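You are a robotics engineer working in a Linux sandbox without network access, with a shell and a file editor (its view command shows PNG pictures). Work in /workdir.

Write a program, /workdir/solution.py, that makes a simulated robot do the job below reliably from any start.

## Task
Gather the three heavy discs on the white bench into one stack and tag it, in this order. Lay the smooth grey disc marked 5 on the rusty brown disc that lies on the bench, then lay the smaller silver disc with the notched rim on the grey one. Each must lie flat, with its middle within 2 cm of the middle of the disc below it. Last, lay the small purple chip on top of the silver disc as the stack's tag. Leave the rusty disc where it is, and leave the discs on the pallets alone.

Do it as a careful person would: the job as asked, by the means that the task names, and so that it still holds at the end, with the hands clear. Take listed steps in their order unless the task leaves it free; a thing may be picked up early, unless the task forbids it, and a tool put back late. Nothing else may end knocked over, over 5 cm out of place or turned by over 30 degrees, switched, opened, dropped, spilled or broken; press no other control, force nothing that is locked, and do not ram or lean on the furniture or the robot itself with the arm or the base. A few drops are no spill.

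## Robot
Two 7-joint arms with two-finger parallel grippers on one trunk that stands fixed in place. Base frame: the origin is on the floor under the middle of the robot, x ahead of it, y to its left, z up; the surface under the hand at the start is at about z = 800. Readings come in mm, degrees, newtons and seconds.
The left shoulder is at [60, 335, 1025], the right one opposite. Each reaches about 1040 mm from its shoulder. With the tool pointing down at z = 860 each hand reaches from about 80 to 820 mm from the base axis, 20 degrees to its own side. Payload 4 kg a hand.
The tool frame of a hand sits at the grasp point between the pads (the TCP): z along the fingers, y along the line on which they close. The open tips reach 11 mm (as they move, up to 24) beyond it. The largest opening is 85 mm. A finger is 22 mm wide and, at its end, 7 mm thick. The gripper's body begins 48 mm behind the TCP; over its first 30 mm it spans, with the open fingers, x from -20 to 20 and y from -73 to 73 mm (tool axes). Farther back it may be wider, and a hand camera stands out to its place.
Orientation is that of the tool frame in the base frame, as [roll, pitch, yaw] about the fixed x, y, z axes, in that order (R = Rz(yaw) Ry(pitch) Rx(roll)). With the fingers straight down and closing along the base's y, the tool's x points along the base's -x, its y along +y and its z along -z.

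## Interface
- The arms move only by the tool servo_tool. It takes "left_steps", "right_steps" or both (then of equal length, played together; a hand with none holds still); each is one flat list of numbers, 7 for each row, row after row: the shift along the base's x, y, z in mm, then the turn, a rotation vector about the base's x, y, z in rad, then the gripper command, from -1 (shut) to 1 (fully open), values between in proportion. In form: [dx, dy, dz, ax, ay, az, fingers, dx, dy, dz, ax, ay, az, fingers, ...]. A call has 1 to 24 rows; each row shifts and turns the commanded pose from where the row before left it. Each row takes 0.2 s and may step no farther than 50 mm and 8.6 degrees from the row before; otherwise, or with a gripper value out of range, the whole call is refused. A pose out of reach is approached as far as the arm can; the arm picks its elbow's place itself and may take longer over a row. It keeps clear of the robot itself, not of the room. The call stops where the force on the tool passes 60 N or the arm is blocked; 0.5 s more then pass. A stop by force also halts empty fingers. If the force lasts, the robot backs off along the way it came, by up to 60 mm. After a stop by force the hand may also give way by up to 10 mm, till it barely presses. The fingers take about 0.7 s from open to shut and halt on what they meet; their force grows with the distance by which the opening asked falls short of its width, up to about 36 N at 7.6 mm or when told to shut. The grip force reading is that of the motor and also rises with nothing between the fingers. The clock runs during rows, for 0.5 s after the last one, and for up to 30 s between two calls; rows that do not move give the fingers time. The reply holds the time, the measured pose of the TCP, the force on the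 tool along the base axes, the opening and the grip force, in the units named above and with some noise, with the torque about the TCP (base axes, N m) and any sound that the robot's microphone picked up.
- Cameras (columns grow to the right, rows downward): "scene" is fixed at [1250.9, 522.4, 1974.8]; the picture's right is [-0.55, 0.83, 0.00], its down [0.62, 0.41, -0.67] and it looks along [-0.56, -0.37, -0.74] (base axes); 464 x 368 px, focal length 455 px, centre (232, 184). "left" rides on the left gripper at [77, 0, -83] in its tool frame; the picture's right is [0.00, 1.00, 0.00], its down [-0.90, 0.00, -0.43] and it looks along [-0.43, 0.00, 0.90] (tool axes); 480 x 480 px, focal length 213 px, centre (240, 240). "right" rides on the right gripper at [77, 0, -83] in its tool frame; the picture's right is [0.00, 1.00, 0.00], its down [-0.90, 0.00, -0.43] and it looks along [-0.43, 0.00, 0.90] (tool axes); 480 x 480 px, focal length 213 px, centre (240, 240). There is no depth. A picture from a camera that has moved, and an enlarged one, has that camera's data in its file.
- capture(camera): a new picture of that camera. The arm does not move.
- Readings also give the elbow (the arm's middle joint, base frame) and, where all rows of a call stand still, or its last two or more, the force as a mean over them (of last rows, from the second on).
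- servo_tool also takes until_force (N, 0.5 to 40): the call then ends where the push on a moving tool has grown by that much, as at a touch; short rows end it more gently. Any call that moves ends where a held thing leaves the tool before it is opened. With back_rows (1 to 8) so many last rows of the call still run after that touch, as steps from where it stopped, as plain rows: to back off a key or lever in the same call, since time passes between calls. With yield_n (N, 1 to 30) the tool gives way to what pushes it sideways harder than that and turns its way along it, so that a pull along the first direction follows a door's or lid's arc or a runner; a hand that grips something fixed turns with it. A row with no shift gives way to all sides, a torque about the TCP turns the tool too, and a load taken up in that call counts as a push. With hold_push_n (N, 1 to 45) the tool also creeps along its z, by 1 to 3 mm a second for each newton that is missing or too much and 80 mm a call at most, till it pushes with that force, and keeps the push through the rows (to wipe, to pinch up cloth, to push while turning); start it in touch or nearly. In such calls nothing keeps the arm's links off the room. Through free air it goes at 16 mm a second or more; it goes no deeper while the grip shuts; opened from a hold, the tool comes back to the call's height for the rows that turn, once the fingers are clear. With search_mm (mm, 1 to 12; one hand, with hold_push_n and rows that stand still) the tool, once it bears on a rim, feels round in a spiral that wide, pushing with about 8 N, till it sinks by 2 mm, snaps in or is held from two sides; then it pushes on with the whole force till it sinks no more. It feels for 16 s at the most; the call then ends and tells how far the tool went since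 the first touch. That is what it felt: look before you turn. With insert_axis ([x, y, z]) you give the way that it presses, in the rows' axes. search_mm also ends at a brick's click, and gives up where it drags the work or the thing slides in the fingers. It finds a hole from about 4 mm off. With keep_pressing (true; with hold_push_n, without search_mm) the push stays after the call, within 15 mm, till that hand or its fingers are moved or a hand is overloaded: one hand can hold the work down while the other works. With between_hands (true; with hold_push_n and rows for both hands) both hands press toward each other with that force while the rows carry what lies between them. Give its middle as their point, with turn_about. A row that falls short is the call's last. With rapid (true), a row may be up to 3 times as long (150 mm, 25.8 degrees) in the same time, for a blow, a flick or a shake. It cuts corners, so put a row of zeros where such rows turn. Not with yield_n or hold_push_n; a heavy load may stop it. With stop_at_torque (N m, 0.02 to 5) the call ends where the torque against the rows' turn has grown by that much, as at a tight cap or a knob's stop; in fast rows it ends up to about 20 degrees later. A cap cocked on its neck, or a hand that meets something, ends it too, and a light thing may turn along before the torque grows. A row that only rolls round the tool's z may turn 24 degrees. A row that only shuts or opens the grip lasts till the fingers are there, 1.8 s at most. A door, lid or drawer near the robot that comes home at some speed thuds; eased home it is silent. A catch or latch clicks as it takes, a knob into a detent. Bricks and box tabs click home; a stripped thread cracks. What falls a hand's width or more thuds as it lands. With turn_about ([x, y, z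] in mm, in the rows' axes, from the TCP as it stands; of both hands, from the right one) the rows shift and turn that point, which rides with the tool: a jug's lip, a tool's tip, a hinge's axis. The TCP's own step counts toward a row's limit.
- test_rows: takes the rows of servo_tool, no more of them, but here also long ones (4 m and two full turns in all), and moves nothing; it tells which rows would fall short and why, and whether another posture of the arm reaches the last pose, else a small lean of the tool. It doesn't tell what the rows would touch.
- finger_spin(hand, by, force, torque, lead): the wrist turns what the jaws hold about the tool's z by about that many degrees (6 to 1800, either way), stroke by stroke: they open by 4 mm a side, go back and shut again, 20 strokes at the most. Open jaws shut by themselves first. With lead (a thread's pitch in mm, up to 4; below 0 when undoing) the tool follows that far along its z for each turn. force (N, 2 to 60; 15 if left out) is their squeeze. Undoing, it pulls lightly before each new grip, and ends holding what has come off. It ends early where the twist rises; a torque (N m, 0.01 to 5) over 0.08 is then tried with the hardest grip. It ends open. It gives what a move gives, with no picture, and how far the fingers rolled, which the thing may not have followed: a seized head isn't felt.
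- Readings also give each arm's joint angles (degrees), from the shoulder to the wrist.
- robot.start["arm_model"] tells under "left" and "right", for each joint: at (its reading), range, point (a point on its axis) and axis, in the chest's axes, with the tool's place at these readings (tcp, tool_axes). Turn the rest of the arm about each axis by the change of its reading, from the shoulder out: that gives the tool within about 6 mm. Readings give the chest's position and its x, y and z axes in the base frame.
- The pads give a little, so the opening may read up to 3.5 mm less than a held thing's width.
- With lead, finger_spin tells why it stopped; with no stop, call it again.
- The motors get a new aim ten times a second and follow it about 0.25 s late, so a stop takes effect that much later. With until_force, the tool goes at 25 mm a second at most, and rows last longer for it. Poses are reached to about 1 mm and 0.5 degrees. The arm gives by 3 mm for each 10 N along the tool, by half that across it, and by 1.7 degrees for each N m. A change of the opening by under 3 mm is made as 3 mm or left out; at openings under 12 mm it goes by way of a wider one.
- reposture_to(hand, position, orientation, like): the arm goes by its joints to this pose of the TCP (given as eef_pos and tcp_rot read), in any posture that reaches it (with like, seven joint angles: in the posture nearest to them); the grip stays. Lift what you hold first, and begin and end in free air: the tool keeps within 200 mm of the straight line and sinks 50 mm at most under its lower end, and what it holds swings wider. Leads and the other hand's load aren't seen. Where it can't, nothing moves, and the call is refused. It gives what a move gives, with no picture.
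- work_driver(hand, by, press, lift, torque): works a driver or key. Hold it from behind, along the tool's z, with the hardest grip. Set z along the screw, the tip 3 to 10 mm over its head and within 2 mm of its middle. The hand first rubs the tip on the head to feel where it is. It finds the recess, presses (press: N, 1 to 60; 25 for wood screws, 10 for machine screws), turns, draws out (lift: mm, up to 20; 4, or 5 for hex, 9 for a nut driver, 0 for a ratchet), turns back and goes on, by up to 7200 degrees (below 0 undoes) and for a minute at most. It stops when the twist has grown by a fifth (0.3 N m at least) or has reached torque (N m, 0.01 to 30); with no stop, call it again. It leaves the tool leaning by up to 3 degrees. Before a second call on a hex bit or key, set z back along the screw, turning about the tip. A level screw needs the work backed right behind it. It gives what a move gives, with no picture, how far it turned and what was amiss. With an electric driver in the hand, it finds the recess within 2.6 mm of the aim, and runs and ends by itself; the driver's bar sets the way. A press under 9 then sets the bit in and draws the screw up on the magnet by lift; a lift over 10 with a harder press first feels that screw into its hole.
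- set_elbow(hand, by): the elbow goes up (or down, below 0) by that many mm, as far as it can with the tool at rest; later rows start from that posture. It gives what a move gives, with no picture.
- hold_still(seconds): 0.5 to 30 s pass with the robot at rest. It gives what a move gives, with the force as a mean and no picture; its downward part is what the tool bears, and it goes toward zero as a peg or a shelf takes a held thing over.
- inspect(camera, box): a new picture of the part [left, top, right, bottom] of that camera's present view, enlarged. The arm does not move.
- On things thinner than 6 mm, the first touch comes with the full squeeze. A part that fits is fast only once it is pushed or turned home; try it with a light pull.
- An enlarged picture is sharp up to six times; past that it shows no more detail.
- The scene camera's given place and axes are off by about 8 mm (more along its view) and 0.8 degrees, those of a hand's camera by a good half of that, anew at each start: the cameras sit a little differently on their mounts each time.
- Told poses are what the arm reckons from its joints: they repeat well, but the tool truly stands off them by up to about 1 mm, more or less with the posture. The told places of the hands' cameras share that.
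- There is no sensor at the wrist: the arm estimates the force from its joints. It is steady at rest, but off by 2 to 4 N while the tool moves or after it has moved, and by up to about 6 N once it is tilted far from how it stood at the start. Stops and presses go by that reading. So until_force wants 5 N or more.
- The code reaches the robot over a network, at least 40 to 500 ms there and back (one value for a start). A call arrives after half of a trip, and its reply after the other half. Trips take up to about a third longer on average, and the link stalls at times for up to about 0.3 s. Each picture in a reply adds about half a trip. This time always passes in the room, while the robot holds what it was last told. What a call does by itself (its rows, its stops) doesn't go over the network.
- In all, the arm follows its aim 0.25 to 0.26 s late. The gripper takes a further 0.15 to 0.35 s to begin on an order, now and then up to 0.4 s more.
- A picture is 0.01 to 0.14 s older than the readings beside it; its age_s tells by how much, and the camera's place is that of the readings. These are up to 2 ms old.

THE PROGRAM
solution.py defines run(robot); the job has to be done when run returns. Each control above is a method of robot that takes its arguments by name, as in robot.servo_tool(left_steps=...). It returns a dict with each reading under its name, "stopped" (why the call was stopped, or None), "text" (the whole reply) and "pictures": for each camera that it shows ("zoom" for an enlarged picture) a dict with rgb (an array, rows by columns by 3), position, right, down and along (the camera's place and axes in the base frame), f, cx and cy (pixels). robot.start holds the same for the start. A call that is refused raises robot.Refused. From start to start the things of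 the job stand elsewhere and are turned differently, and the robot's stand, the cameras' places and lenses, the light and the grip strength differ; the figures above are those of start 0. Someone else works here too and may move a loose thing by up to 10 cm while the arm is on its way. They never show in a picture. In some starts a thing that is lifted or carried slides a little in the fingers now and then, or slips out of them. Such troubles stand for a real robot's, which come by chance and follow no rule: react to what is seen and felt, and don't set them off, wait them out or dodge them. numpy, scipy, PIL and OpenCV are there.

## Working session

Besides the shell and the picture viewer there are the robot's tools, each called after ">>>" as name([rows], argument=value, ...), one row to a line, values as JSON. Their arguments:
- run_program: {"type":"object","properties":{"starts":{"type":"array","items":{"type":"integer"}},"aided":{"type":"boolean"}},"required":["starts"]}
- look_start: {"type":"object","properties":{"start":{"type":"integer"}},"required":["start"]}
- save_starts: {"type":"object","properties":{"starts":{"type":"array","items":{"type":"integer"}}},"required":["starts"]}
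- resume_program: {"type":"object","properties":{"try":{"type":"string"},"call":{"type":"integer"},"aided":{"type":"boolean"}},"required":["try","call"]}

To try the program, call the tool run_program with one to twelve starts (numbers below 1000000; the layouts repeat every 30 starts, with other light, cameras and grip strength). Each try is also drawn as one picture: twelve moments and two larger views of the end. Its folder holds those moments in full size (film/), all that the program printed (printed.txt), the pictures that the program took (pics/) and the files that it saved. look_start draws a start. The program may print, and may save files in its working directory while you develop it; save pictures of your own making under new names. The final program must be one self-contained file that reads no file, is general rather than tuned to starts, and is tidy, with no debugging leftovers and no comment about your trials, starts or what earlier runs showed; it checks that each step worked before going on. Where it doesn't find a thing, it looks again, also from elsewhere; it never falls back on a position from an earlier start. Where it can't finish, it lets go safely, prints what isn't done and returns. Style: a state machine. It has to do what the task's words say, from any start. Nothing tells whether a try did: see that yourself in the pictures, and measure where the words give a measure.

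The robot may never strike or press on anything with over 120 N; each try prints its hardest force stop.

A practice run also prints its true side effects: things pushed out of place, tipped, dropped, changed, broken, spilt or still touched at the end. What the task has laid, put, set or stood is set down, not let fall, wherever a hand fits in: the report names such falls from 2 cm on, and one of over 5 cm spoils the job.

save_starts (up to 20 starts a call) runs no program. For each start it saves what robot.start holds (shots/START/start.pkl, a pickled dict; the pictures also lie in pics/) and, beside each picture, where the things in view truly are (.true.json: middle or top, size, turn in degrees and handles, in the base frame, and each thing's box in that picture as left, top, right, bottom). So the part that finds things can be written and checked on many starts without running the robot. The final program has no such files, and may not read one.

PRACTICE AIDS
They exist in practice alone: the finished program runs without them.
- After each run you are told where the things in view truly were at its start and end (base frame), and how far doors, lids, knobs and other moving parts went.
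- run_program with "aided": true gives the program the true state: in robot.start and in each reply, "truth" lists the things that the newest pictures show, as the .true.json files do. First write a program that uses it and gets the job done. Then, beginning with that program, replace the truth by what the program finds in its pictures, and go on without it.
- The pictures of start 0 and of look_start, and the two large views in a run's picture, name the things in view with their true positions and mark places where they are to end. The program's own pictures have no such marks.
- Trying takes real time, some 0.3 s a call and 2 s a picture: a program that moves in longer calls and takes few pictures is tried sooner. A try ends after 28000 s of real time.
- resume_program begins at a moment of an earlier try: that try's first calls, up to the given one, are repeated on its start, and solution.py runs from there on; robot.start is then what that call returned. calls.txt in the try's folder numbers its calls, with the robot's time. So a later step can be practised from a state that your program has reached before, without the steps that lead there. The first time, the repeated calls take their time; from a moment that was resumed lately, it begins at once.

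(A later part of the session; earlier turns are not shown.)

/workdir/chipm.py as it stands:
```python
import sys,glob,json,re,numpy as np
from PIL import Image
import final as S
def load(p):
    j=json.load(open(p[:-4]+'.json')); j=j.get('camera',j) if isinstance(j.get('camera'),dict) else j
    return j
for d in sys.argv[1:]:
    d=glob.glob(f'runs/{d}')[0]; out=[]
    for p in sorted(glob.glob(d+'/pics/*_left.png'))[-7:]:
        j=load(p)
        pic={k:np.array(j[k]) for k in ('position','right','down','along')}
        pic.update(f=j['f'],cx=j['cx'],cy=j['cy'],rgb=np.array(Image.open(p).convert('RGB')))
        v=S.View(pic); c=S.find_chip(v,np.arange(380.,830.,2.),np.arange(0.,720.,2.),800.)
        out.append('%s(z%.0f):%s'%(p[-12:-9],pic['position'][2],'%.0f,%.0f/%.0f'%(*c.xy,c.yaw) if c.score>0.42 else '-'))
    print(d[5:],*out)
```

View /workdir/pics/m.png

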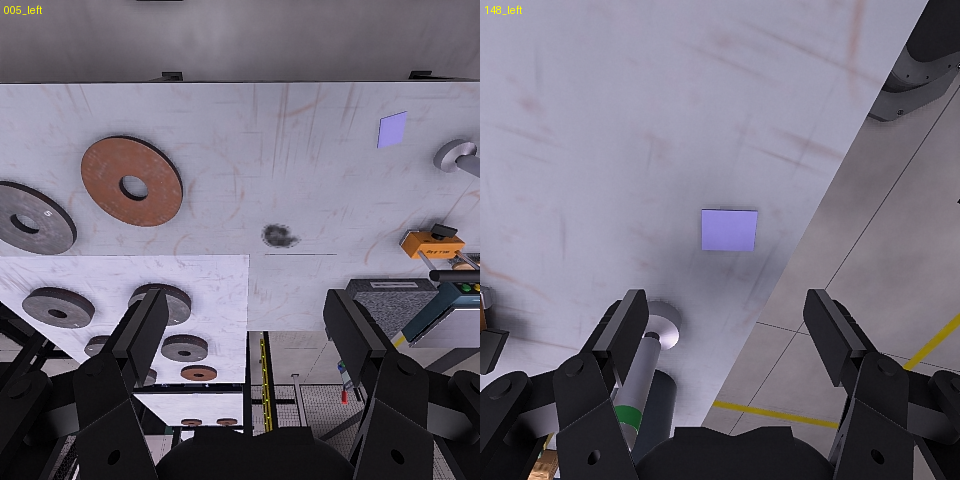

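>>> run_program(starts=[439208,177718,366472,350417,48009,216611,219629,43045,41110,390852,488775,458253])

```text
start 439208: the program ran to its end; ended at 277 s after 143 calls; force stops 0; side effects: none; picture: runs/037_start439208/film.png
truly, at the start (base frame, mm): steel disc middle [558.0, -161.0, 809.0], turned 15.0 degrees; rusty disc middle [534.0, 118.0, 809.0], turned -149.0 degrees; turned disc middle [544.0, -480.0, 808.0], turned 113.0 degrees; plastic chip middle [700.0, 369.0, 801.0], turned 113.0 degrees
truly, at the end (base frame, mm): steel disc middle [536.0, 120.0, 828.0], turned 15.0 degrees; rusty disc middle [534.0, 119.0, 809.0], turned -149.0 degrees; turned disc middle [535.0, 122.0, 845.0], turned 112.0 degrees; plastic chip middle [555.0, 154.0, 854.0], turned 114.0 degrees; bore plug middle [480.0, 690.0, 857.0], turned -90.0 degrees; lot card middle [430.0, -680.0, 800.0], its own corners [[389.0, -619.0, 800.0], [395.0, -745.0, 800.0], [471.0, -742.0, 800.0], [464.0, -615.0, 801.0]], 100% lying open; demagnetiser switch middle [659.0, -661.0, 839.0], turned to 8.0 degrees (shut 8.0, open -8.0); ink pad middle [550.0, -690.0, 808.0], turned 0.0 degrees; oiling brush middle [470.0, 848.0, 909.0], turned -90.0 degrees; magnet knob middle [642.0, 751.0, 833.0], turned to -55.0 degrees (shut -55.0, open 55.0); brush pot middle [470.0, 820.0, 855.0], turned -90.0 degrees; hand magnet middle [680.0, 750.0, 868.0], turned -90.0 degrees
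truly, parts that move: magnet knob turns from -55 (shut) to 55 (open) degrees: -55 at the start, -55 to -55 on the way, -55 at the end; demagnetiser switch turns from 8 (shut) to -8 (open) degrees: 8 at the start, 8 to 8 on the way, 8 at the end
The discs are stacked and tagged.

start 177718: the program ran to its end; ended at 328 s after 161 calls; force stops 0; side effects: none; picture: runs/037_start177718/film.png
truly, at the start (base frame, mm): steel disc middle [742.0, -142.0, 809.0], turned 102.0 degrees; rusty disc middle [648.0, 164.0, 809.0], turned -32.0 degrees; turned disc middle [667.0, -364.0, 808.0], turned 1.0 degrees; plastic chip middle [537.0, 523.0, 801.0], turned -52.0 degrees
truly, at the end (base frame, mm): steel disc middle [649.0, 165.0, 828.0], turned 96.0 degrees; rusty disc middle [649.0, 165.0, 809.0], turned -32.0 degrees; turned disc middle [649.0, 165.0, 845.0], turned 7.0 degrees; plastic chip middle [637.0, 200.0, 854.0], turned -54.0 degrees; bore plug middle [580.0, 690.0, 857.0], turned -90.0 degrees; lot card middle [530.0, -680.0, 800.0], its own corners [[489.0, -619.0, 800.0], [495.0, -745.0, 800.0], [571.0, -742.0, 800.0], [564.0, -615.0, 801.0]], 100% lying open; ink pad middle [650.0, -690.0, 808.0], turned 0.0 degrees
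truly, parts that move: magnet knob turns from -55 (shut) to 55 (open) degrees: -55 at the start, -55 to -55 on the way, -55 at the end
Setback: the fingers did not close on the chip.
The discs are stacked and tagged.

start 366472: the program ran to its end; ended at 317 s after 180 calls; force stops 0; side effects: none; picture: runs/037_start366472/film.png
truly, at the start (base frame, mm): steel disc middle [623.0, -196.0, 809.0], turned -100.0 degrees; rusty disc middle [590.0, 95.0, 809.0], turned -37.0 degrees; turned disc middle [584.0, -466.0, 808.0], turned 84.0 degrees; plastic chip middle [494.0, 348.0, 801.0], turned 61.0 degrees
truly, at the end (base frame, mm): steel disc middle [595.0, 93.0, 828.0], turned -100.0 degrees; rusty disc middle [591.0, 96.0, 809.0], turned -37.0 degrees; turned disc middle [599.0, 96.0, 845.0], turned 79.0 degrees; plastic chip middle [584.0, 128.0, 854.0], turned 56.0 degrees; bore plug middle [530.0, 640.0, 857.0], turned -90.0 degrees; lot card middle [480.0, -730.0, 800.0], its own corners [[439.0, -669.0, 800.0], [445.0, -795.0, 800.0], [521.0, -792.0, 800.0], [514.0, -665.0, 801.0]], 100% lying open; brush pot middle [520.0, 770.0, 855.0], turned -90.0 degrees; magnet knob middle [691.0, 701.0, 833.0], turned to -55.0 degrees (shut -55.0, open 55.0); ink pad middle [600.0, -740.0, 808.0], turned 0.0 degrees; demagnetiser switch middle [709.0, -711.0, 839.0], turned to 8.0 degrees (shut 8.0, open -8.0); hand magnet middle [730.0, 700.0, 868.0], turned -90.0 degrees
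truly, parts that move: demagnetiser switch turns from 8 (shut) to -8 (open) degrees: 8 at the start, 8 to 8 on the way, 8 at the end; magnet knob turns from -55 (shut) to 55 (open) degrees: -55 at the start, -55 to -55 on the way, -55 at the end
Setback: the grey disc slipped out.
Setback: the silver disc slipped out.
Setback: the chip slipped out.
The discs are stacked and tagged.

start 350417: the program ran to its end; ended at 335 s after 159 calls; force stops 0; side effects: none; picture: runs/037_start350417/film.png
truly, at the start (base frame, mm): steel disc middle [504.0, -82.0, 809.0], turned 2.0 degrees; rusty disc middle [555.0, 172.0, 809.0], turned -126.0 degrees; turned disc middle [539.0, -405.0, 808.0], turned 86.0 degrees; plastic chip middle [481.0, 551.0, 801.0], turned 24.0 degrees
truly, at the end (base frame, mm): steel disc middle [554.0, 174.0, 828.0], turned 4.0 degrees; rusty disc middle [556.0, 173.0, 809.0], turned -126.0 degrees; turned disc middle [558.0, 172.0, 845.0], turned 78.0 degrees; plastic chip middle [548.0, 206.0, 854.0], turned 20.0 degrees; bore plug middle [530.0, 690.0, 857.0], turned -90.0 degrees; lot card middle [480.0, -680.0, 800.0], its own corners [[439.0, -619.0, 800.0], [445.0, -745.0, 800.0], [521.0, -741.0, 800.0], [515.0, -615.0, 801.0]], 100% lying open; ink pad middle [600.0, -690.0, 808.0], turned 0.0 degrees; demagnetiser switch middle [710.0, -661.0, 839.0], turned to 8.0 degrees (shut 8.0, open -8.0)
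truly, parts that move: demagnetiser switch turns from 8 (shut) to -8 (open) degrees: 8 at the start, 8 to 8 on the way, 8 at the end; magnet knob turns from -55 (shut) to 55 (open) degrees: -55 at the start, -55 to -55 on the way, -55 at the end
Setback: the fingers did not close on the chip.
The discs are stacked and tagged.

start 48009: the program ran to its end; ended at 406 s after 205 calls; force stops 0; side effects: none; picture: runs/037_start48009/film.png
truly, at the start (base frame, mm): steel disc middle [749.0, -136.0, 809.0], turned -157.0 degrees; rusty disc middle [680.0, 120.0, 809.0], turned -90.0 degrees; turned disc middle [729.0, -410.0, 808.0], turned 16.0 degrees; plastic chip middle [520.0, 375.0, 801.0], turned -70.0 degrees
truly, at the end (base frame, mm): steel disc middle [683.0, 118.0, 828.0], turned -161.0 degrees; rusty disc middle [681.0, 120.0, 809.0], turned -90.0 degrees; turned disc middle [685.0, 117.0, 845.0], turned 11.0 degrees; plastic chip middle [665.0, 147.0, 854.0], turned -69.0 degrees; bore plug middle [580.0, 690.0, 857.0], turned -90.0 degrees; lot card middle [530.0, -680.0, 800.0], its own corners [[489.0, -619.0, 800.0], [495.0, -745.0, 800.0], [571.0, -742.0, 800.0], [564.0, -615.0, 801.0]], 100% lying open; ink pad middle [650.0, -690.0, 808.0], turned 0.0 degrees; oiling brush middle [570.0, 848.0, 909.0], turned -90.0 degrees; demagnetiser switch middle [759.0, -661.0, 839.0], turned to 8.0 degrees (shut 8.0, open -8.0)
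truly, parts that move: magnet knob turns from -55 (shut) to 55 (open) degrees: -55 at the start, -55 to -55 on the way, -55 at the end; demagnetiser switch turns from 8 (shut) to -8 (open) degrees: 8 at the start, 8 to 8 on the way, 8 at the end
Setback: the grey disc slipped out.
The discs are stacked and tagged.

start 216611: the program ran to its end; ended at 308 s after 142 calls; force stops 0; side effects: none; picture: runs/037_start216611/film.png
truly, at the start (base frame, mm): steel disc middle [608.0, -112.0, 809.0], turned 66.0 degrees; rusty disc middle [521.0, 164.0, 809.0], turned 97.0 degrees; turned disc middle [533.0, -369.0, 808.0], turned 86.0 degrees; plastic chip middle [649.0, 432.0, 801.0], turned 149.0 degrees
truly, at the end (base frame, mm): steel disc middle [520.0, 165.0, 828.0], turned 67.0 degrees; rusty disc middle [521.0, 165.0, 809.0], turned 97.0 degrees; turned disc middle [520.0, 165.0, 845.0], turned 80.0 degrees; plastic chip middle [535.0, 199.0, 854.0], turned 150.0 degrees; lot card middle [480.0, -630.0, 800.0], its own corners [[439.0, -569.0, 800.0], [445.0, -695.0, 800.0], [521.0, -692.0, 800.0], [515.0, -565.0, 801.0]], 100% lying open; ink pad middle [600.0, -640.0, 808.0], turned 0.0 degrees; demagnetiser switch middle [709.0, -611.0, 839.0], turned to 8.0 degrees (shut 8.0, open -8.0); lot card middle [480.0, -790.0, 801.0], its own corners [[444.0, -725.0, 800.0], [440.0, -852.0, 800.0], [516.0, -855.0, 800.0], [520.0, -728.0, 800.0]], 100% lying open; rubber stamp middle [580.0, -800.0, 837.0], turned -90.0 degrees
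truly, parts that move: demagnetiser switch turns from 8 (shut) to -8 (open) degrees: 8 at the start, 8 to 8 on the way, 8 at the end
The discs are stacked and tagged.

start 219629: the program ran to its end; ended at 300 s after 156 calls; force stops 0; side effects: none; picture: runs/037_start219629/film.png
truly, at the start (base frame, mm): steel disc middle [594.0, -139.0, 809.0], turned 139.0 degrees; rusty disc middle [497.0, 146.0, 809.0], turned 76.0 degrees; turned disc middle [481.0, -464.0, 808.0], turned -8.0 degrees; plastic chip middle [583.0, 518.0, 801.0], turned -135.0 degrees
truly, at the end (base frame, mm): steel disc middle [502.0, 143.0, 828.0], turned 142.0 degrees; rusty disc middle [497.0, 146.0, 809.0], turned 76.0 degrees; turned disc middle [506.0, 144.0, 845.0], turned -8.0 degrees; plastic chip middle [519.0, 175.0, 854.0], turned -129.0 degrees; bore plug middle [480.0, 690.0, 857.0], turned -90.0 degrees; lot card middle [430.0, -680.0, 800.0], its own corners [[389.0, -619.0, 800.0], [395.0, -745.0, 800.0], [471.0, -742.0, 800.0], [464.0, -615.0, 801.0]], 100% lying open; demagnetiser switch middle [659.0, -661.0, 839.0], turned to 8.0 degrees (shut 8.0, open -8.0); ink pad middle [550.0, -690.0, 808.0], turned 0.0 degrees; magnet knob middle [642.0, 751.0, 833.0], turned to -55.0 degrees (shut -55.0, open 55.0); brush pot middle [470.0, 820.0, 855.0], turned -90.0 degrees; hand magnet middle [680.0, 750.0, 868.0], turned -90.0 degrees
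truly, parts that move: magnet knob turns from -55 (shut) to 55 (open) degrees: -55 at the start, -55 to -55 on the way, -55 at the end; demagnetiser switch turns from 8 (shut) to -8 (open) degrees: 8 at the start, 8 to 8 on the way, 8 at the end
Setback: the fingers did not close on the chip.
The discs are stacked and tagged.

start 43045: the program ran to its end; ended at 313 s after 145 calls; force stops 0; side effects: none; picture: runs/037_start43045/film.png
truly, at the start (base frame, mm): steel disc middle [657.0, -99.0, 809.0], turned 179.0 degrees; rusty disc middle [537.0, 128.0, 809.0], turned 104.0 degrees; turned disc middle [595.0, -412.0, 808.0], turned 150.0 degrees; plastic chip middle [648.0, 606.0, 801.0], turned 25.0 degrees
truly, at the end (base frame, mm): steel disc middle [540.0, 129.0, 828.0], turned -179.0 degrees; rusty disc middle [537.0, 129.0, 809.0], turned 104.0 degrees; turned disc middle [544.0, 130.0, 845.0], turned 146.0 degrees; plastic chip middle [550.0, 164.0, 854.0], turned 24.0 degrees; bore plug middle [530.0, 690.0, 857.0], turned -90.0 degrees; lot card middle [480.0, -680.0, 800.0], its own corners [[439.0, -619.0, 800.0], [445.0, -745.0, 800.0], [521.0, -742.0, 800.0], [514.0, -615.0, 801.0]], 100% lying open; ink pad middle [600.0, -690.0, 808.0], turned 0.0 degrees; demagnetiser switch middle [709.0, -661.0, 839.0], turned to 8.0 degrees (shut 8.0, open -8.0); oiling brush middle [520.0, 848.0, 909.0], turned -90.0 degrees; brush pot middle [520.0, 820.0, 855.0], turned -90.0 degrees
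truly, parts that move: demagnetiser switch turns from 8 (shut) to -8 (open) degrees: 8 at the start, 8 to 8 on the way, 8 at the end; magnet knob turns from -55 (shut) to 55 (open) degrees: -55 at the start, -55 to -55 on the way, -55 at the end
The discs are stacked and tagged.

start 41110: the program ran to its end; ended at 276 s after 156 calls; force stops 0; side effects: none; picture: runs/037_start41110/film.png
truly, at the start (base frame, mm): steel disc middle [518.0, -189.0, 809.0], turned -129.0 degrees; rusty disc middle [559.0, 125.0, 809.0], turned 36.0 degrees; turned disc middle [538.0, -507.0, 808.0], turned 175.0 degrees; plastic chip middle [640.0, 432.0, 801.0], turned -80.0 degrees
truly, at the end (base frame, mm): steel disc middle [563.0, 125.0, 828.0], turned -131.0 degrees; rusty disc middle [560.0, 126.0, 809.0], turned 36.0 degrees; turned disc middle [569.0, 125.0, 845.0], turned 175.0 degrees; plastic chip middle [578.0, 156.0, 854.0], turned -81.0 degrees; bore plug middle [530.0, 640.0, 857.0], turned -90.0 degrees; oiling brush middle [520.0, 798.0, 909.0], turned -90.0 degrees; lot card middle [480.0, -730.0, 800.0], its own corners [[439.0, -669.0, 800.0], [445.0, -795.0, 800.0], [521.0, -792.0, 800.0], [514.0, -665.0, 801.0]], 100% lying open; brush pot middle [520.0, 770.0, 855.0], turned -90.0 degrees; magnet knob middle [691.0, 701.0, 833.0], turned to -55.0 degrees (shut -55.0, open 55.0); ink pad middle [600.0, -740.0, 808.0], turned 0.0 degrees; demagnetiser switch middle [709.0, -711.0, 839.0], turned to 8.0 degrees (shut 8.0, open -8.0); hand magnet middle [730.0, 700.0, 868.0], turned -90.0 degrees
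truly, parts that move: magnet knob turns from -55 (shut) to 55 (open) degrees: -55 at the start, -55 to -55 on the way, -55 at the end; demagnetiser switch turns from 8 (shut) to -8 (open) degrees: 8 at the start, 8 to 8 on the way, 8 at the end
Setback: the grey disc slipped out.
The discs are stacked and tagged.

start 390852: the program ran to its end; ended at 286 s after 135 calls; force stops 0; side effects: none; picture: runs/037_start390852/film.png
truly, at the start (base frame, mm): steel disc middle [607.0, -224.0, 809.0], turned 95.0 degrees; rusty disc middle [611.0, 101.0, 809.0], turned -52.0 degrees; turned disc middle [604.0, -521.0, 808.0], turned 112.0 degrees; plastic chip middle [761.0, 332.0, 801.0], turned -60.0 degrees
truly, at the end (base frame, mm): steel disc middle [612.0, 103.0, 828.0], turned 99.0 degrees; rusty disc middle [611.0, 101.0, 809.0], turned -52.0 degrees; turned disc middle [611.0, 105.0, 845.0], turned 114.0 degrees; plastic chip middle [632.0, 135.0, 854.0], turned -61.0 degrees; lot card middle [480.0, -730.0, 800.0], its own corners [[439.0, -669.0, 800.0], [445.0, -795.0, 800.0], [521.0, -792.0, 800.0], [514.0, -665.0, 801.0]], 100% lying open; magnet knob middle [691.0, 701.0, 833.0], turned to -55.0 degrees (shut -55.0, open 55.0); ink pad middle [600.0, -740.0, 808.0], turned 0.0 degrees; demagnetiser switch middle [709.0, -711.0, 839.0], turned to 8.0 degrees (shut 8.0, open -8.0); hand magnet middle [730.0, 700.0, 868.0], turned -90.0 degrees
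truly, parts that move: demagnetiser switch turns from 8 (shut) to -8 (open) degrees: 8 at the start, 8 to 8 on the way, 8 at the end; magnet knob turns from -55 (shut) to 55 (open) degrees: -55 at the start, -55 to -55 on the way, -55 at the end
The discs are stacked and tagged.

start 488775: the program ran to its end; ended at 274 s after 140 calls; force stops 0; side effects: none; picture: runs/037_start488775/film.png
truly, at the start (base frame, mm): steel disc middle [608.0, -143.0, 809.0], turned 13.0 degrees; rusty disc middle [572.0, 124.0, 809.0], turned 82.0 degrees; turned disc middle [628.0, -380.0, 808.0], turned -18.0 degrees; plastic chip middle [762.0, 204.0, 801.0], turned -63.0 degrees
truly, at the end (base frame, mm): steel disc middle [572.0, 125.0, 828.0], turned 10.0 degrees; rusty disc middle [573.0, 126.0, 809.0], turned 82.0 degrees; turned disc middle [571.0, 127.0, 845.0], turned -19.0 degrees; plastic chip middle [605.0, 140.0, 854.0], turned -62.0 degrees; bore plug middle [580.0, 690.0, 857.0], turned -90.0 degrees; lot card middle [530.0, -680.0, 800.0], its own corners [[489.0, -619.0, 800.0], [495.0, -745.0, 800.0], [571.0, -742.0, 800.0], [564.0, -615.0, 801.0]], 100% lying open; ink pad middle [650.0, -690.0, 808.0], turned 0.0 degrees
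The discs are stacked and tagged.

start 458253: the program ran to its end; ended at 378 s after 172 calls; force stops 0; side effects: none; picture: runs/037_start458253/film.png
truly, at the start (base frame, mm): steel disc middle [590.0, -166.0, 809.0], turned 1.0 degrees; rusty disc middle [668.0, 180.0, 809.0], turned 80.0 degrees; turned disc middle [660.0, -369.0, 808.0], turned 87.0 degrees; plastic chip middle [702.0, 504.0, 801.0], turned -58.0 degrees
truly, at the end (base frame, mm): steel disc middle [669.0, 176.0, 828.0], turned 7.0 degrees; rusty disc middle [668.0, 180.0, 809.0], turned 80.0 degrees; turned disc middle [673.0, 174.0, 845.0], turned 82.0 degrees; plastic chip middle [677.0, 212.0, 854.0], turned -57.0 degrees; bore plug middle [580.0, 690.0, 857.0], turned -90.0 degrees; lot card middle [530.0, -680.0, 800.0], its own corners [[489.0, -619.0, 800.0], [495.0, -745.0, 800.0], [571.0, -742.0, 800.0], [564.0, -615.0, 801.0]], 100% lying open; ink pad middle [650.0, -690.0, 808.0], turned 0.0 degrees; oiling brush middle [570.0, 848.0, 909.0], turned -90.0 degrees
Setback: the grey disc slipped out.
The discs are stacked and tagged.
```

>>> run_program(starts=[863164,973477,970890,113203,865161,765575])

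```text
start 863164: the program ran to its end; ended at 285 s after 145 calls; force stops 0; side effects: none; picture: runs/038_start863164/film.png
truly, at the start (base frame, mm): steel disc middle [652.0, -152.0, 809.0], turned -77.0 degrees; rusty disc middle [623.0, 160.0, 809.0], turned -177.0 degrees; turned disc middle [545.0, -499.0, 808.0], turned -7.0 degrees; plastic chip middle [716.0, 552.0, 801.0], turned -24.0 degrees
truly, at the end (base frame, mm): steel disc middle [625.0, 158.0, 828.0], turned -80.0 degrees; rusty disc middle [623.0, 160.0, 809.0], turned -177.0 degrees; turned disc middle [627.0, 155.0, 845.0], turned -7.0 degrees; plastic chip middle [634.0, 191.0, 854.0], turned -24.0 degrees; bore plug middle [530.0, 690.0, 857.0], turned -90.0 degrees; lot card middle [480.0, -680.0, 800.0], its own corners [[439.0, -619.0, 800.0], [445.0, -745.0, 800.0], [521.0, -742.0, 800.0], [514.0, -615.0, 801.0]], 100% lying open; ink pad middle [600.0, -690.0, 808.0], turned 0.0 degrees; demagnetiser switch middle [709.0, -661.0, 839.0], turned to 8.0 degrees (shut 8.0, open -8.0); brush pot middle [520.0, 820.0, 855.0], turned -90.0 degrees
truly, parts that move: demagnetiser switch turns from 8 (shut) to -8 (open) degrees: 8 at the start, 8 to 8 on the way, 8 at the end; magnet knob turns from -55 (shut) to 55 (open) degrees: -55 at the start, -55 to -55 on the way, -55 at the end
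The discs are stacked and tagged.

start 973477: the program ran to its end; ended at 293 s after 154 calls; force stops 0; side effects: none; picture: runs/038_start973477/film.png
truly, at the start (base frame, mm): steel disc middle [537.0, -214.0, 809.0], turned -164.0 degrees; rusty disc middle [528.0, 104.0, 809.0], turned -63.0 degrees; turned disc middle [535.0, -467.0, 808.0], turned 171.0 degrees; plastic chip middle [573.0, 364.0, 801.0], turned 115.0 degrees
truly, at the end (base frame, mm): steel disc middle [530.0, 105.0, 828.0], turned -164.0 degrees; rusty disc middle [528.0, 104.0, 809.0], turned -63.0 degrees; turned disc middle [531.0, 106.0, 845.0], turned 173.0 degrees; plastic chip middle [533.0, 144.0, 854.0], turned 111.0 degrees; bore plug middle [530.0, 640.0, 857.0], turned -90.0 degrees; lot card middle [480.0, -730.0, 800.0], its own corners [[439.0, -669.0, 800.0], [445.0, -795.0, 800.0], [521.0, -792.0, 800.0], [514.0, -665.0, 801.0]], 100% lying open; brush pot middle [520.0, 770.0, 855.0], turned -90.0 degrees; magnet knob middle [691.0, 701.0, 833.0], turned to -55.0 degrees (shut -55.0, open 55.0); ink pad middle [600.0, -740.0, 808.0], turned 0.0 degrees; demagnetiser switch middle [709.0, -711.0, 839.0], turned to 8.0 degrees (shut 8.0, open -8.0); hand magnet middle [730.0, 700.0, 868.0], turned -90.0 degrees
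truly, parts that move: demagnetiser switch turns from 8 (shut) to -8 (open) degrees: 8 at the start, 8 to 8 on the way, 8 at the end; magnet knob turns from -55 (shut) to 55 (open) degrees: -55 at the start, -55 to -55 on the way, -55 at the end
Setback: the fingers did not close on the chip.
The discs are stacked and tagged.

start 970890: the program ran to its end; ended at 324 s after 168 calls; force stops 0; side effects: none; picture: runs/038_start970890/film.png
truly, at the start (base frame, mm): steel disc middle [669.0, -243.0, 809.0], turned -83.0 degrees; rusty disc middle [600.0, 65.0, 809.0], turned 117.0 degrees; turned disc middle [650.0, -488.0, 808.0], turned 95.0 degrees; plastic chip middle [476.0, 447.0, 801.0], turned 13.0 degrees
truly, at the end (base frame, mm): steel disc middle [599.0, 66.0, 828.0], turned -82.0 degrees; rusty disc middle [600.0, 65.0, 809.0], turned 117.0 degrees; turned disc middle [597.0, 67.0, 845.0], turned 100.0 degrees; plastic chip middle [586.0, 101.0, 854.0], turned 12.0 degrees; bore plug middle [530.0, 640.0, 857.0], turned -90.0 degrees; lot card middle [480.0, -730.0, 800.0], its own corners [[439.0, -669.0, 800.0], [445.0, -795.0, 800.0], [521.0, -791.0, 800.0], [515.0, -665.0, 801.0]], 100% lying open; ink pad middle [600.0, -740.0, 808.0], turned 0.0 degrees; demagnetiser switch middle [710.0, -711.0, 839.0], turned to 8.0 degrees (shut 8.0, open -8.0)
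truly, parts that move: demagnetiser switch turns from 8 (shut) to -8 (open) degrees: 8 at the start, 8 to 8 on the way, 8 at the end; magnet knob turns from -55 (shut) to 55 (open) degrees: -55 at the start, -55 to -55 on the way, -55 at the end
Setback: the grey disc slipped out.
The discs are stacked and tagged.

start 113203: the program ran to its end; ended at 336 s after 156 calls; force stops 0; side effects: none; picture: runs/038_start113203/film.png
truly, at the start (base frame, mm): steel disc middle [584.0, -118.0, 809.0], turned 28.0 degrees; rusty disc middle [557.0, 162.0, 809.0], turned 93.0 degrees; turned disc middle [613.0, -417.0, 808.0], turned -165.0 degrees; plastic chip middle [562.0, 367.0, 801.0], turned -136.0 degrees
truly, at the end (base frame, mm): steel disc middle [563.0, 159.0, 828.0], turned 25.0 degrees; rusty disc middle [557.0, 162.0, 809.0], turned 93.0 degrees; turned disc middle [567.0, 159.0, 845.0], turned -167.0 degrees; plastic chip middle [566.0, 192.0, 854.0], turned -137.0 degrees; lot card middle [530.0, -680.0, 800.0], its own corners [[489.0, -619.0, 800.0], [495.0, -745.0, 800.0], [571.0, -742.0, 800.0], [564.0, -615.0, 801.0]], 100% lying open; ink pad middle [650.0, -690.0, 808.0], turned 0.0 degrees
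Setback: the grey disc slipped out.
The discs are stacked and tagged.

start 865161: the program ran to its end; ended at 309 s after 162 calls; force stops 0; side effects: none; picture: runs/038_start865161/film.png
truly, at the start (base frame, mm): steel disc middle [703.0, -60.0, 809.0], turned 82.0 degrees; rusty disc middle [617.0, 188.0, 809.0], turned 175.0 degrees; turned disc middle [630.0, -410.0, 808.0], turned 49.0 degrees; plastic chip middle [522.0, 411.0, 801.0], turned -57.0 degrees
truly, at the end (base frame, mm): steel disc middle [616.0, 187.0, 828.0], turned 81.0 degrees; rusty disc middle [617.0, 188.0, 809.0], turned 175.0 degrees; turned disc middle [616.0, 190.0, 845.0], turned 51.0 degrees; plastic chip middle [602.0, 224.0, 854.0], turned -51.0 degrees; lot card middle [530.0, -630.0, 800.0], its own corners [[489.0, -569.0, 800.0], [495.0, -695.0, 800.0], [571.0, -692.0, 800.0], [565.0, -565.0, 801.0]], 100% lying open; bore plug middle [580.0, 740.0, 857.0], turned -90.0 degrees; ink pad middle [650.0, -640.0, 808.0], turned 0.0 degrees; demagnetiser switch middle [759.0, -611.0, 839.0], turned to 8.0 degrees (shut 8.0, open -8.0); lot card middle [530.0, -790.0, 801.0], its own corners [[494.0, -725.0, 800.0], [490.0, -852.0, 800.0], [566.0, -855.0, 800.0], [570.0, -728.0, 800.0]], 100% lying open
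truly, parts that move: demagnetiser switch turns from 8 (shut) to -8 (open) degrees: 8 at the start, 8 to 8 on the way, 8 at the end
Setback: the fingers did not close on the chip.
The discs are stacked and tagged.

start 765575: the program ran to its end; ended at 275 s after 144 calls; force stops 0; side effects: none; picture: runs/038_start765575/film.png
truly, at the start (base frame, mm): steel disc middle [635.0, -167.0, 809.0], turned -111.0 degrees; rusty disc middle [687.0, 125.0, 809.0], turned -166.0 degrees; turned disc middle [552.0, -463.0, 808.0], turned -74.0 degrees; plastic chip middle [554.0, 352.0, 801.0], turned 7.0 degrees
truly, at the end (base frame, mm): steel disc middle [689.0, 124.0, 828.0], turned -114.0 degrees; rusty disc middle [687.0, 125.0, 809.0], turned -166.0 degrees; turned disc middle [690.0, 123.0, 845.0], turned -71.0 degrees; plastic chip middle [670.0, 156.0, 854.0], turned 6.0 degrees; lot card middle [530.0, -730.0, 800.0], its own corners [[489.0, -669.0, 800.0], [495.0, -795.0, 800.0], [571.0, -791.0, 800.0], [565.0, -665.0, 801.0]], 100% lying open
The discs are stacked and tagged.
```

```bash
cd /workdir && for d in runs/036_* runs/037_* runs/038_*; do cmp -s solution.py $d/solution.py || echo DIFF $d; done; ls -d runs/036_* runs/037_* runs/038_* | wc -l; cat runs/03[678]_*/printed.txt | sort | uniq -c; grep -n -E 'open\(|pickle|truth|import |#.*(start|trial|run)' solution.py; python3 chipm.py $(grep -l 'close on the chip' runs/03[678]_*/printed.txt | cut -d/ -f2) | sed -E 's/ [0-9]+\(z[0-9]+\):-//g'
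```

```text
30
      4 Setback: the chip slipped out.
      9 Setback: the fingers did not close on the chip.
      6 Setback: the grey disc slipped out.
      4 Setback: the silver disc slipped out.
     30 The discs are stacked and tagged.
9:from collections import Counter, namedtuple
10:from contextlib import suppress
11:from itertools import product
13:import cv2
14:import numpy as np
15:from scipy.ndimage import map_coordinates
16:from scipy.optimize import least_squares
17:from scipy.sparse.csgraph import dijkstra
18:from scipy.spatial.transform import Rotation
036_start278176 159(z1001):520,274/72 170(z1210):548,186/72 177(z1001):558,198/72 192(z1066):724,92/12
036_start388849 169(z989):532,418/36 180(z1210):474,422/30 187(z989):480,420/30 199(z1211):540,290/48 206(z989):552,290/48 219(z1210):608,170/48
036_start55274 023(z1018):590,324/24 156(z989):594,318/24 167(z1210):538,306/24 173(z989):540,308/24 189(z1054):586,174/120
036_start672738 151(z989):726,382/84 169(z1210):722,434/84 176(z990):718,434/84 191(z1054):626,170/174
037_start177718 159(z988):536,524/126 171(z1212):552,432/126 177(z990):550,432/126 193(z1053):630,208/36
037_start219629 153(z988):584,520/48 164(z1210):612,436/54 171(z990):608,438/54 187(z1054):542,206/144
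037_start350417 158(z990):488,552/24 169(z1210):488,472/18 176(z988):486,478/18 192(z1055):586,218/114
038_start865161 139(z1028):522,398/36 160(z988):526,406/120 171(z1210):552,326/132 178(z989):564,322/132 193(z1054):586,244/42
038_start973477 023(z1018):574,354/114 152(z989):570,358/114 163(z1209):542,276/108 170(z989):542,264/108 185(z1054):528,144/24
```

View /workdir/runs/036_start388849/film.png

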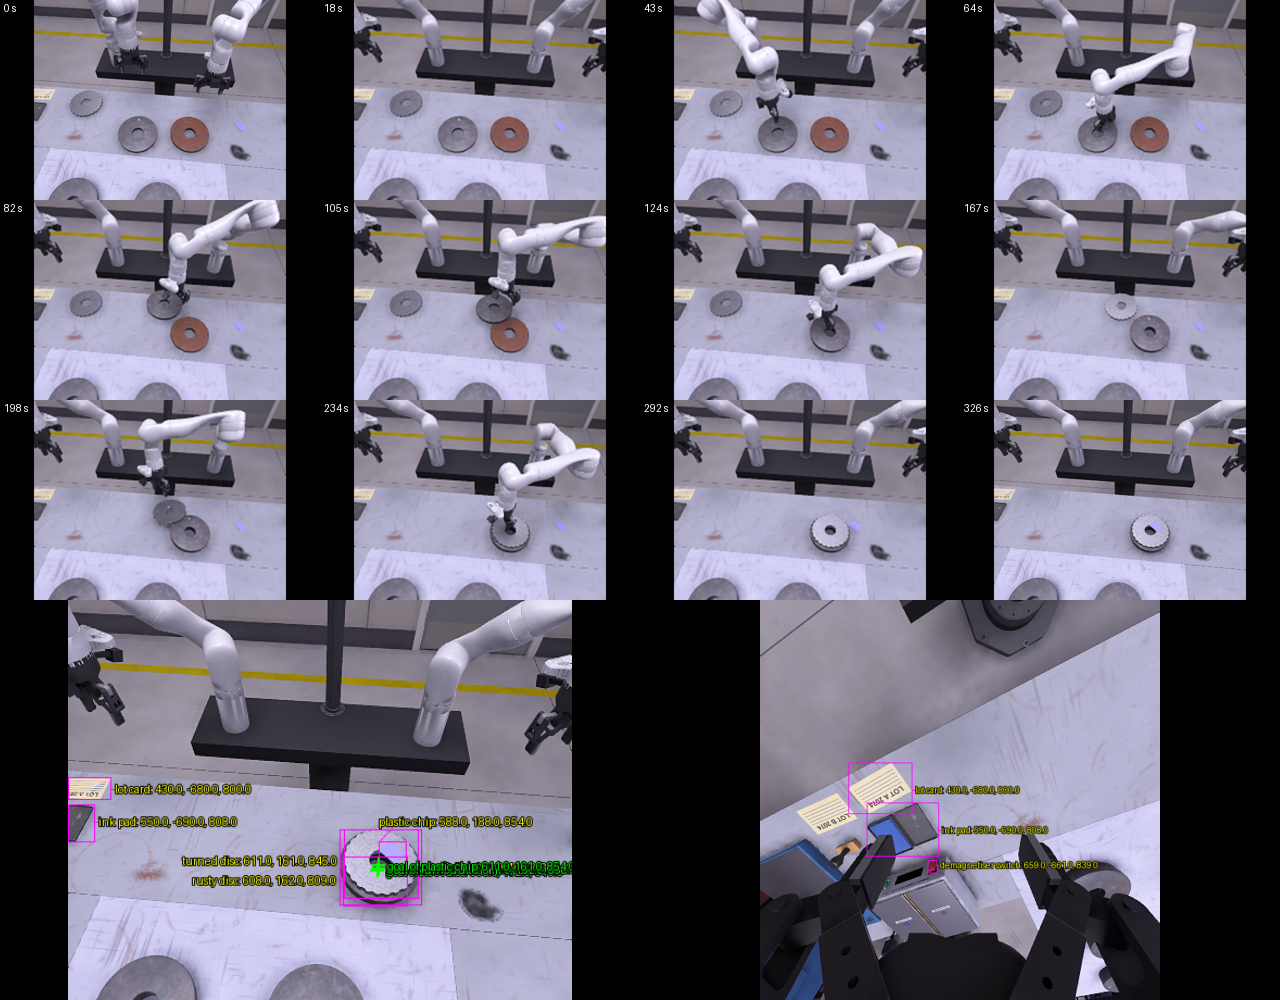

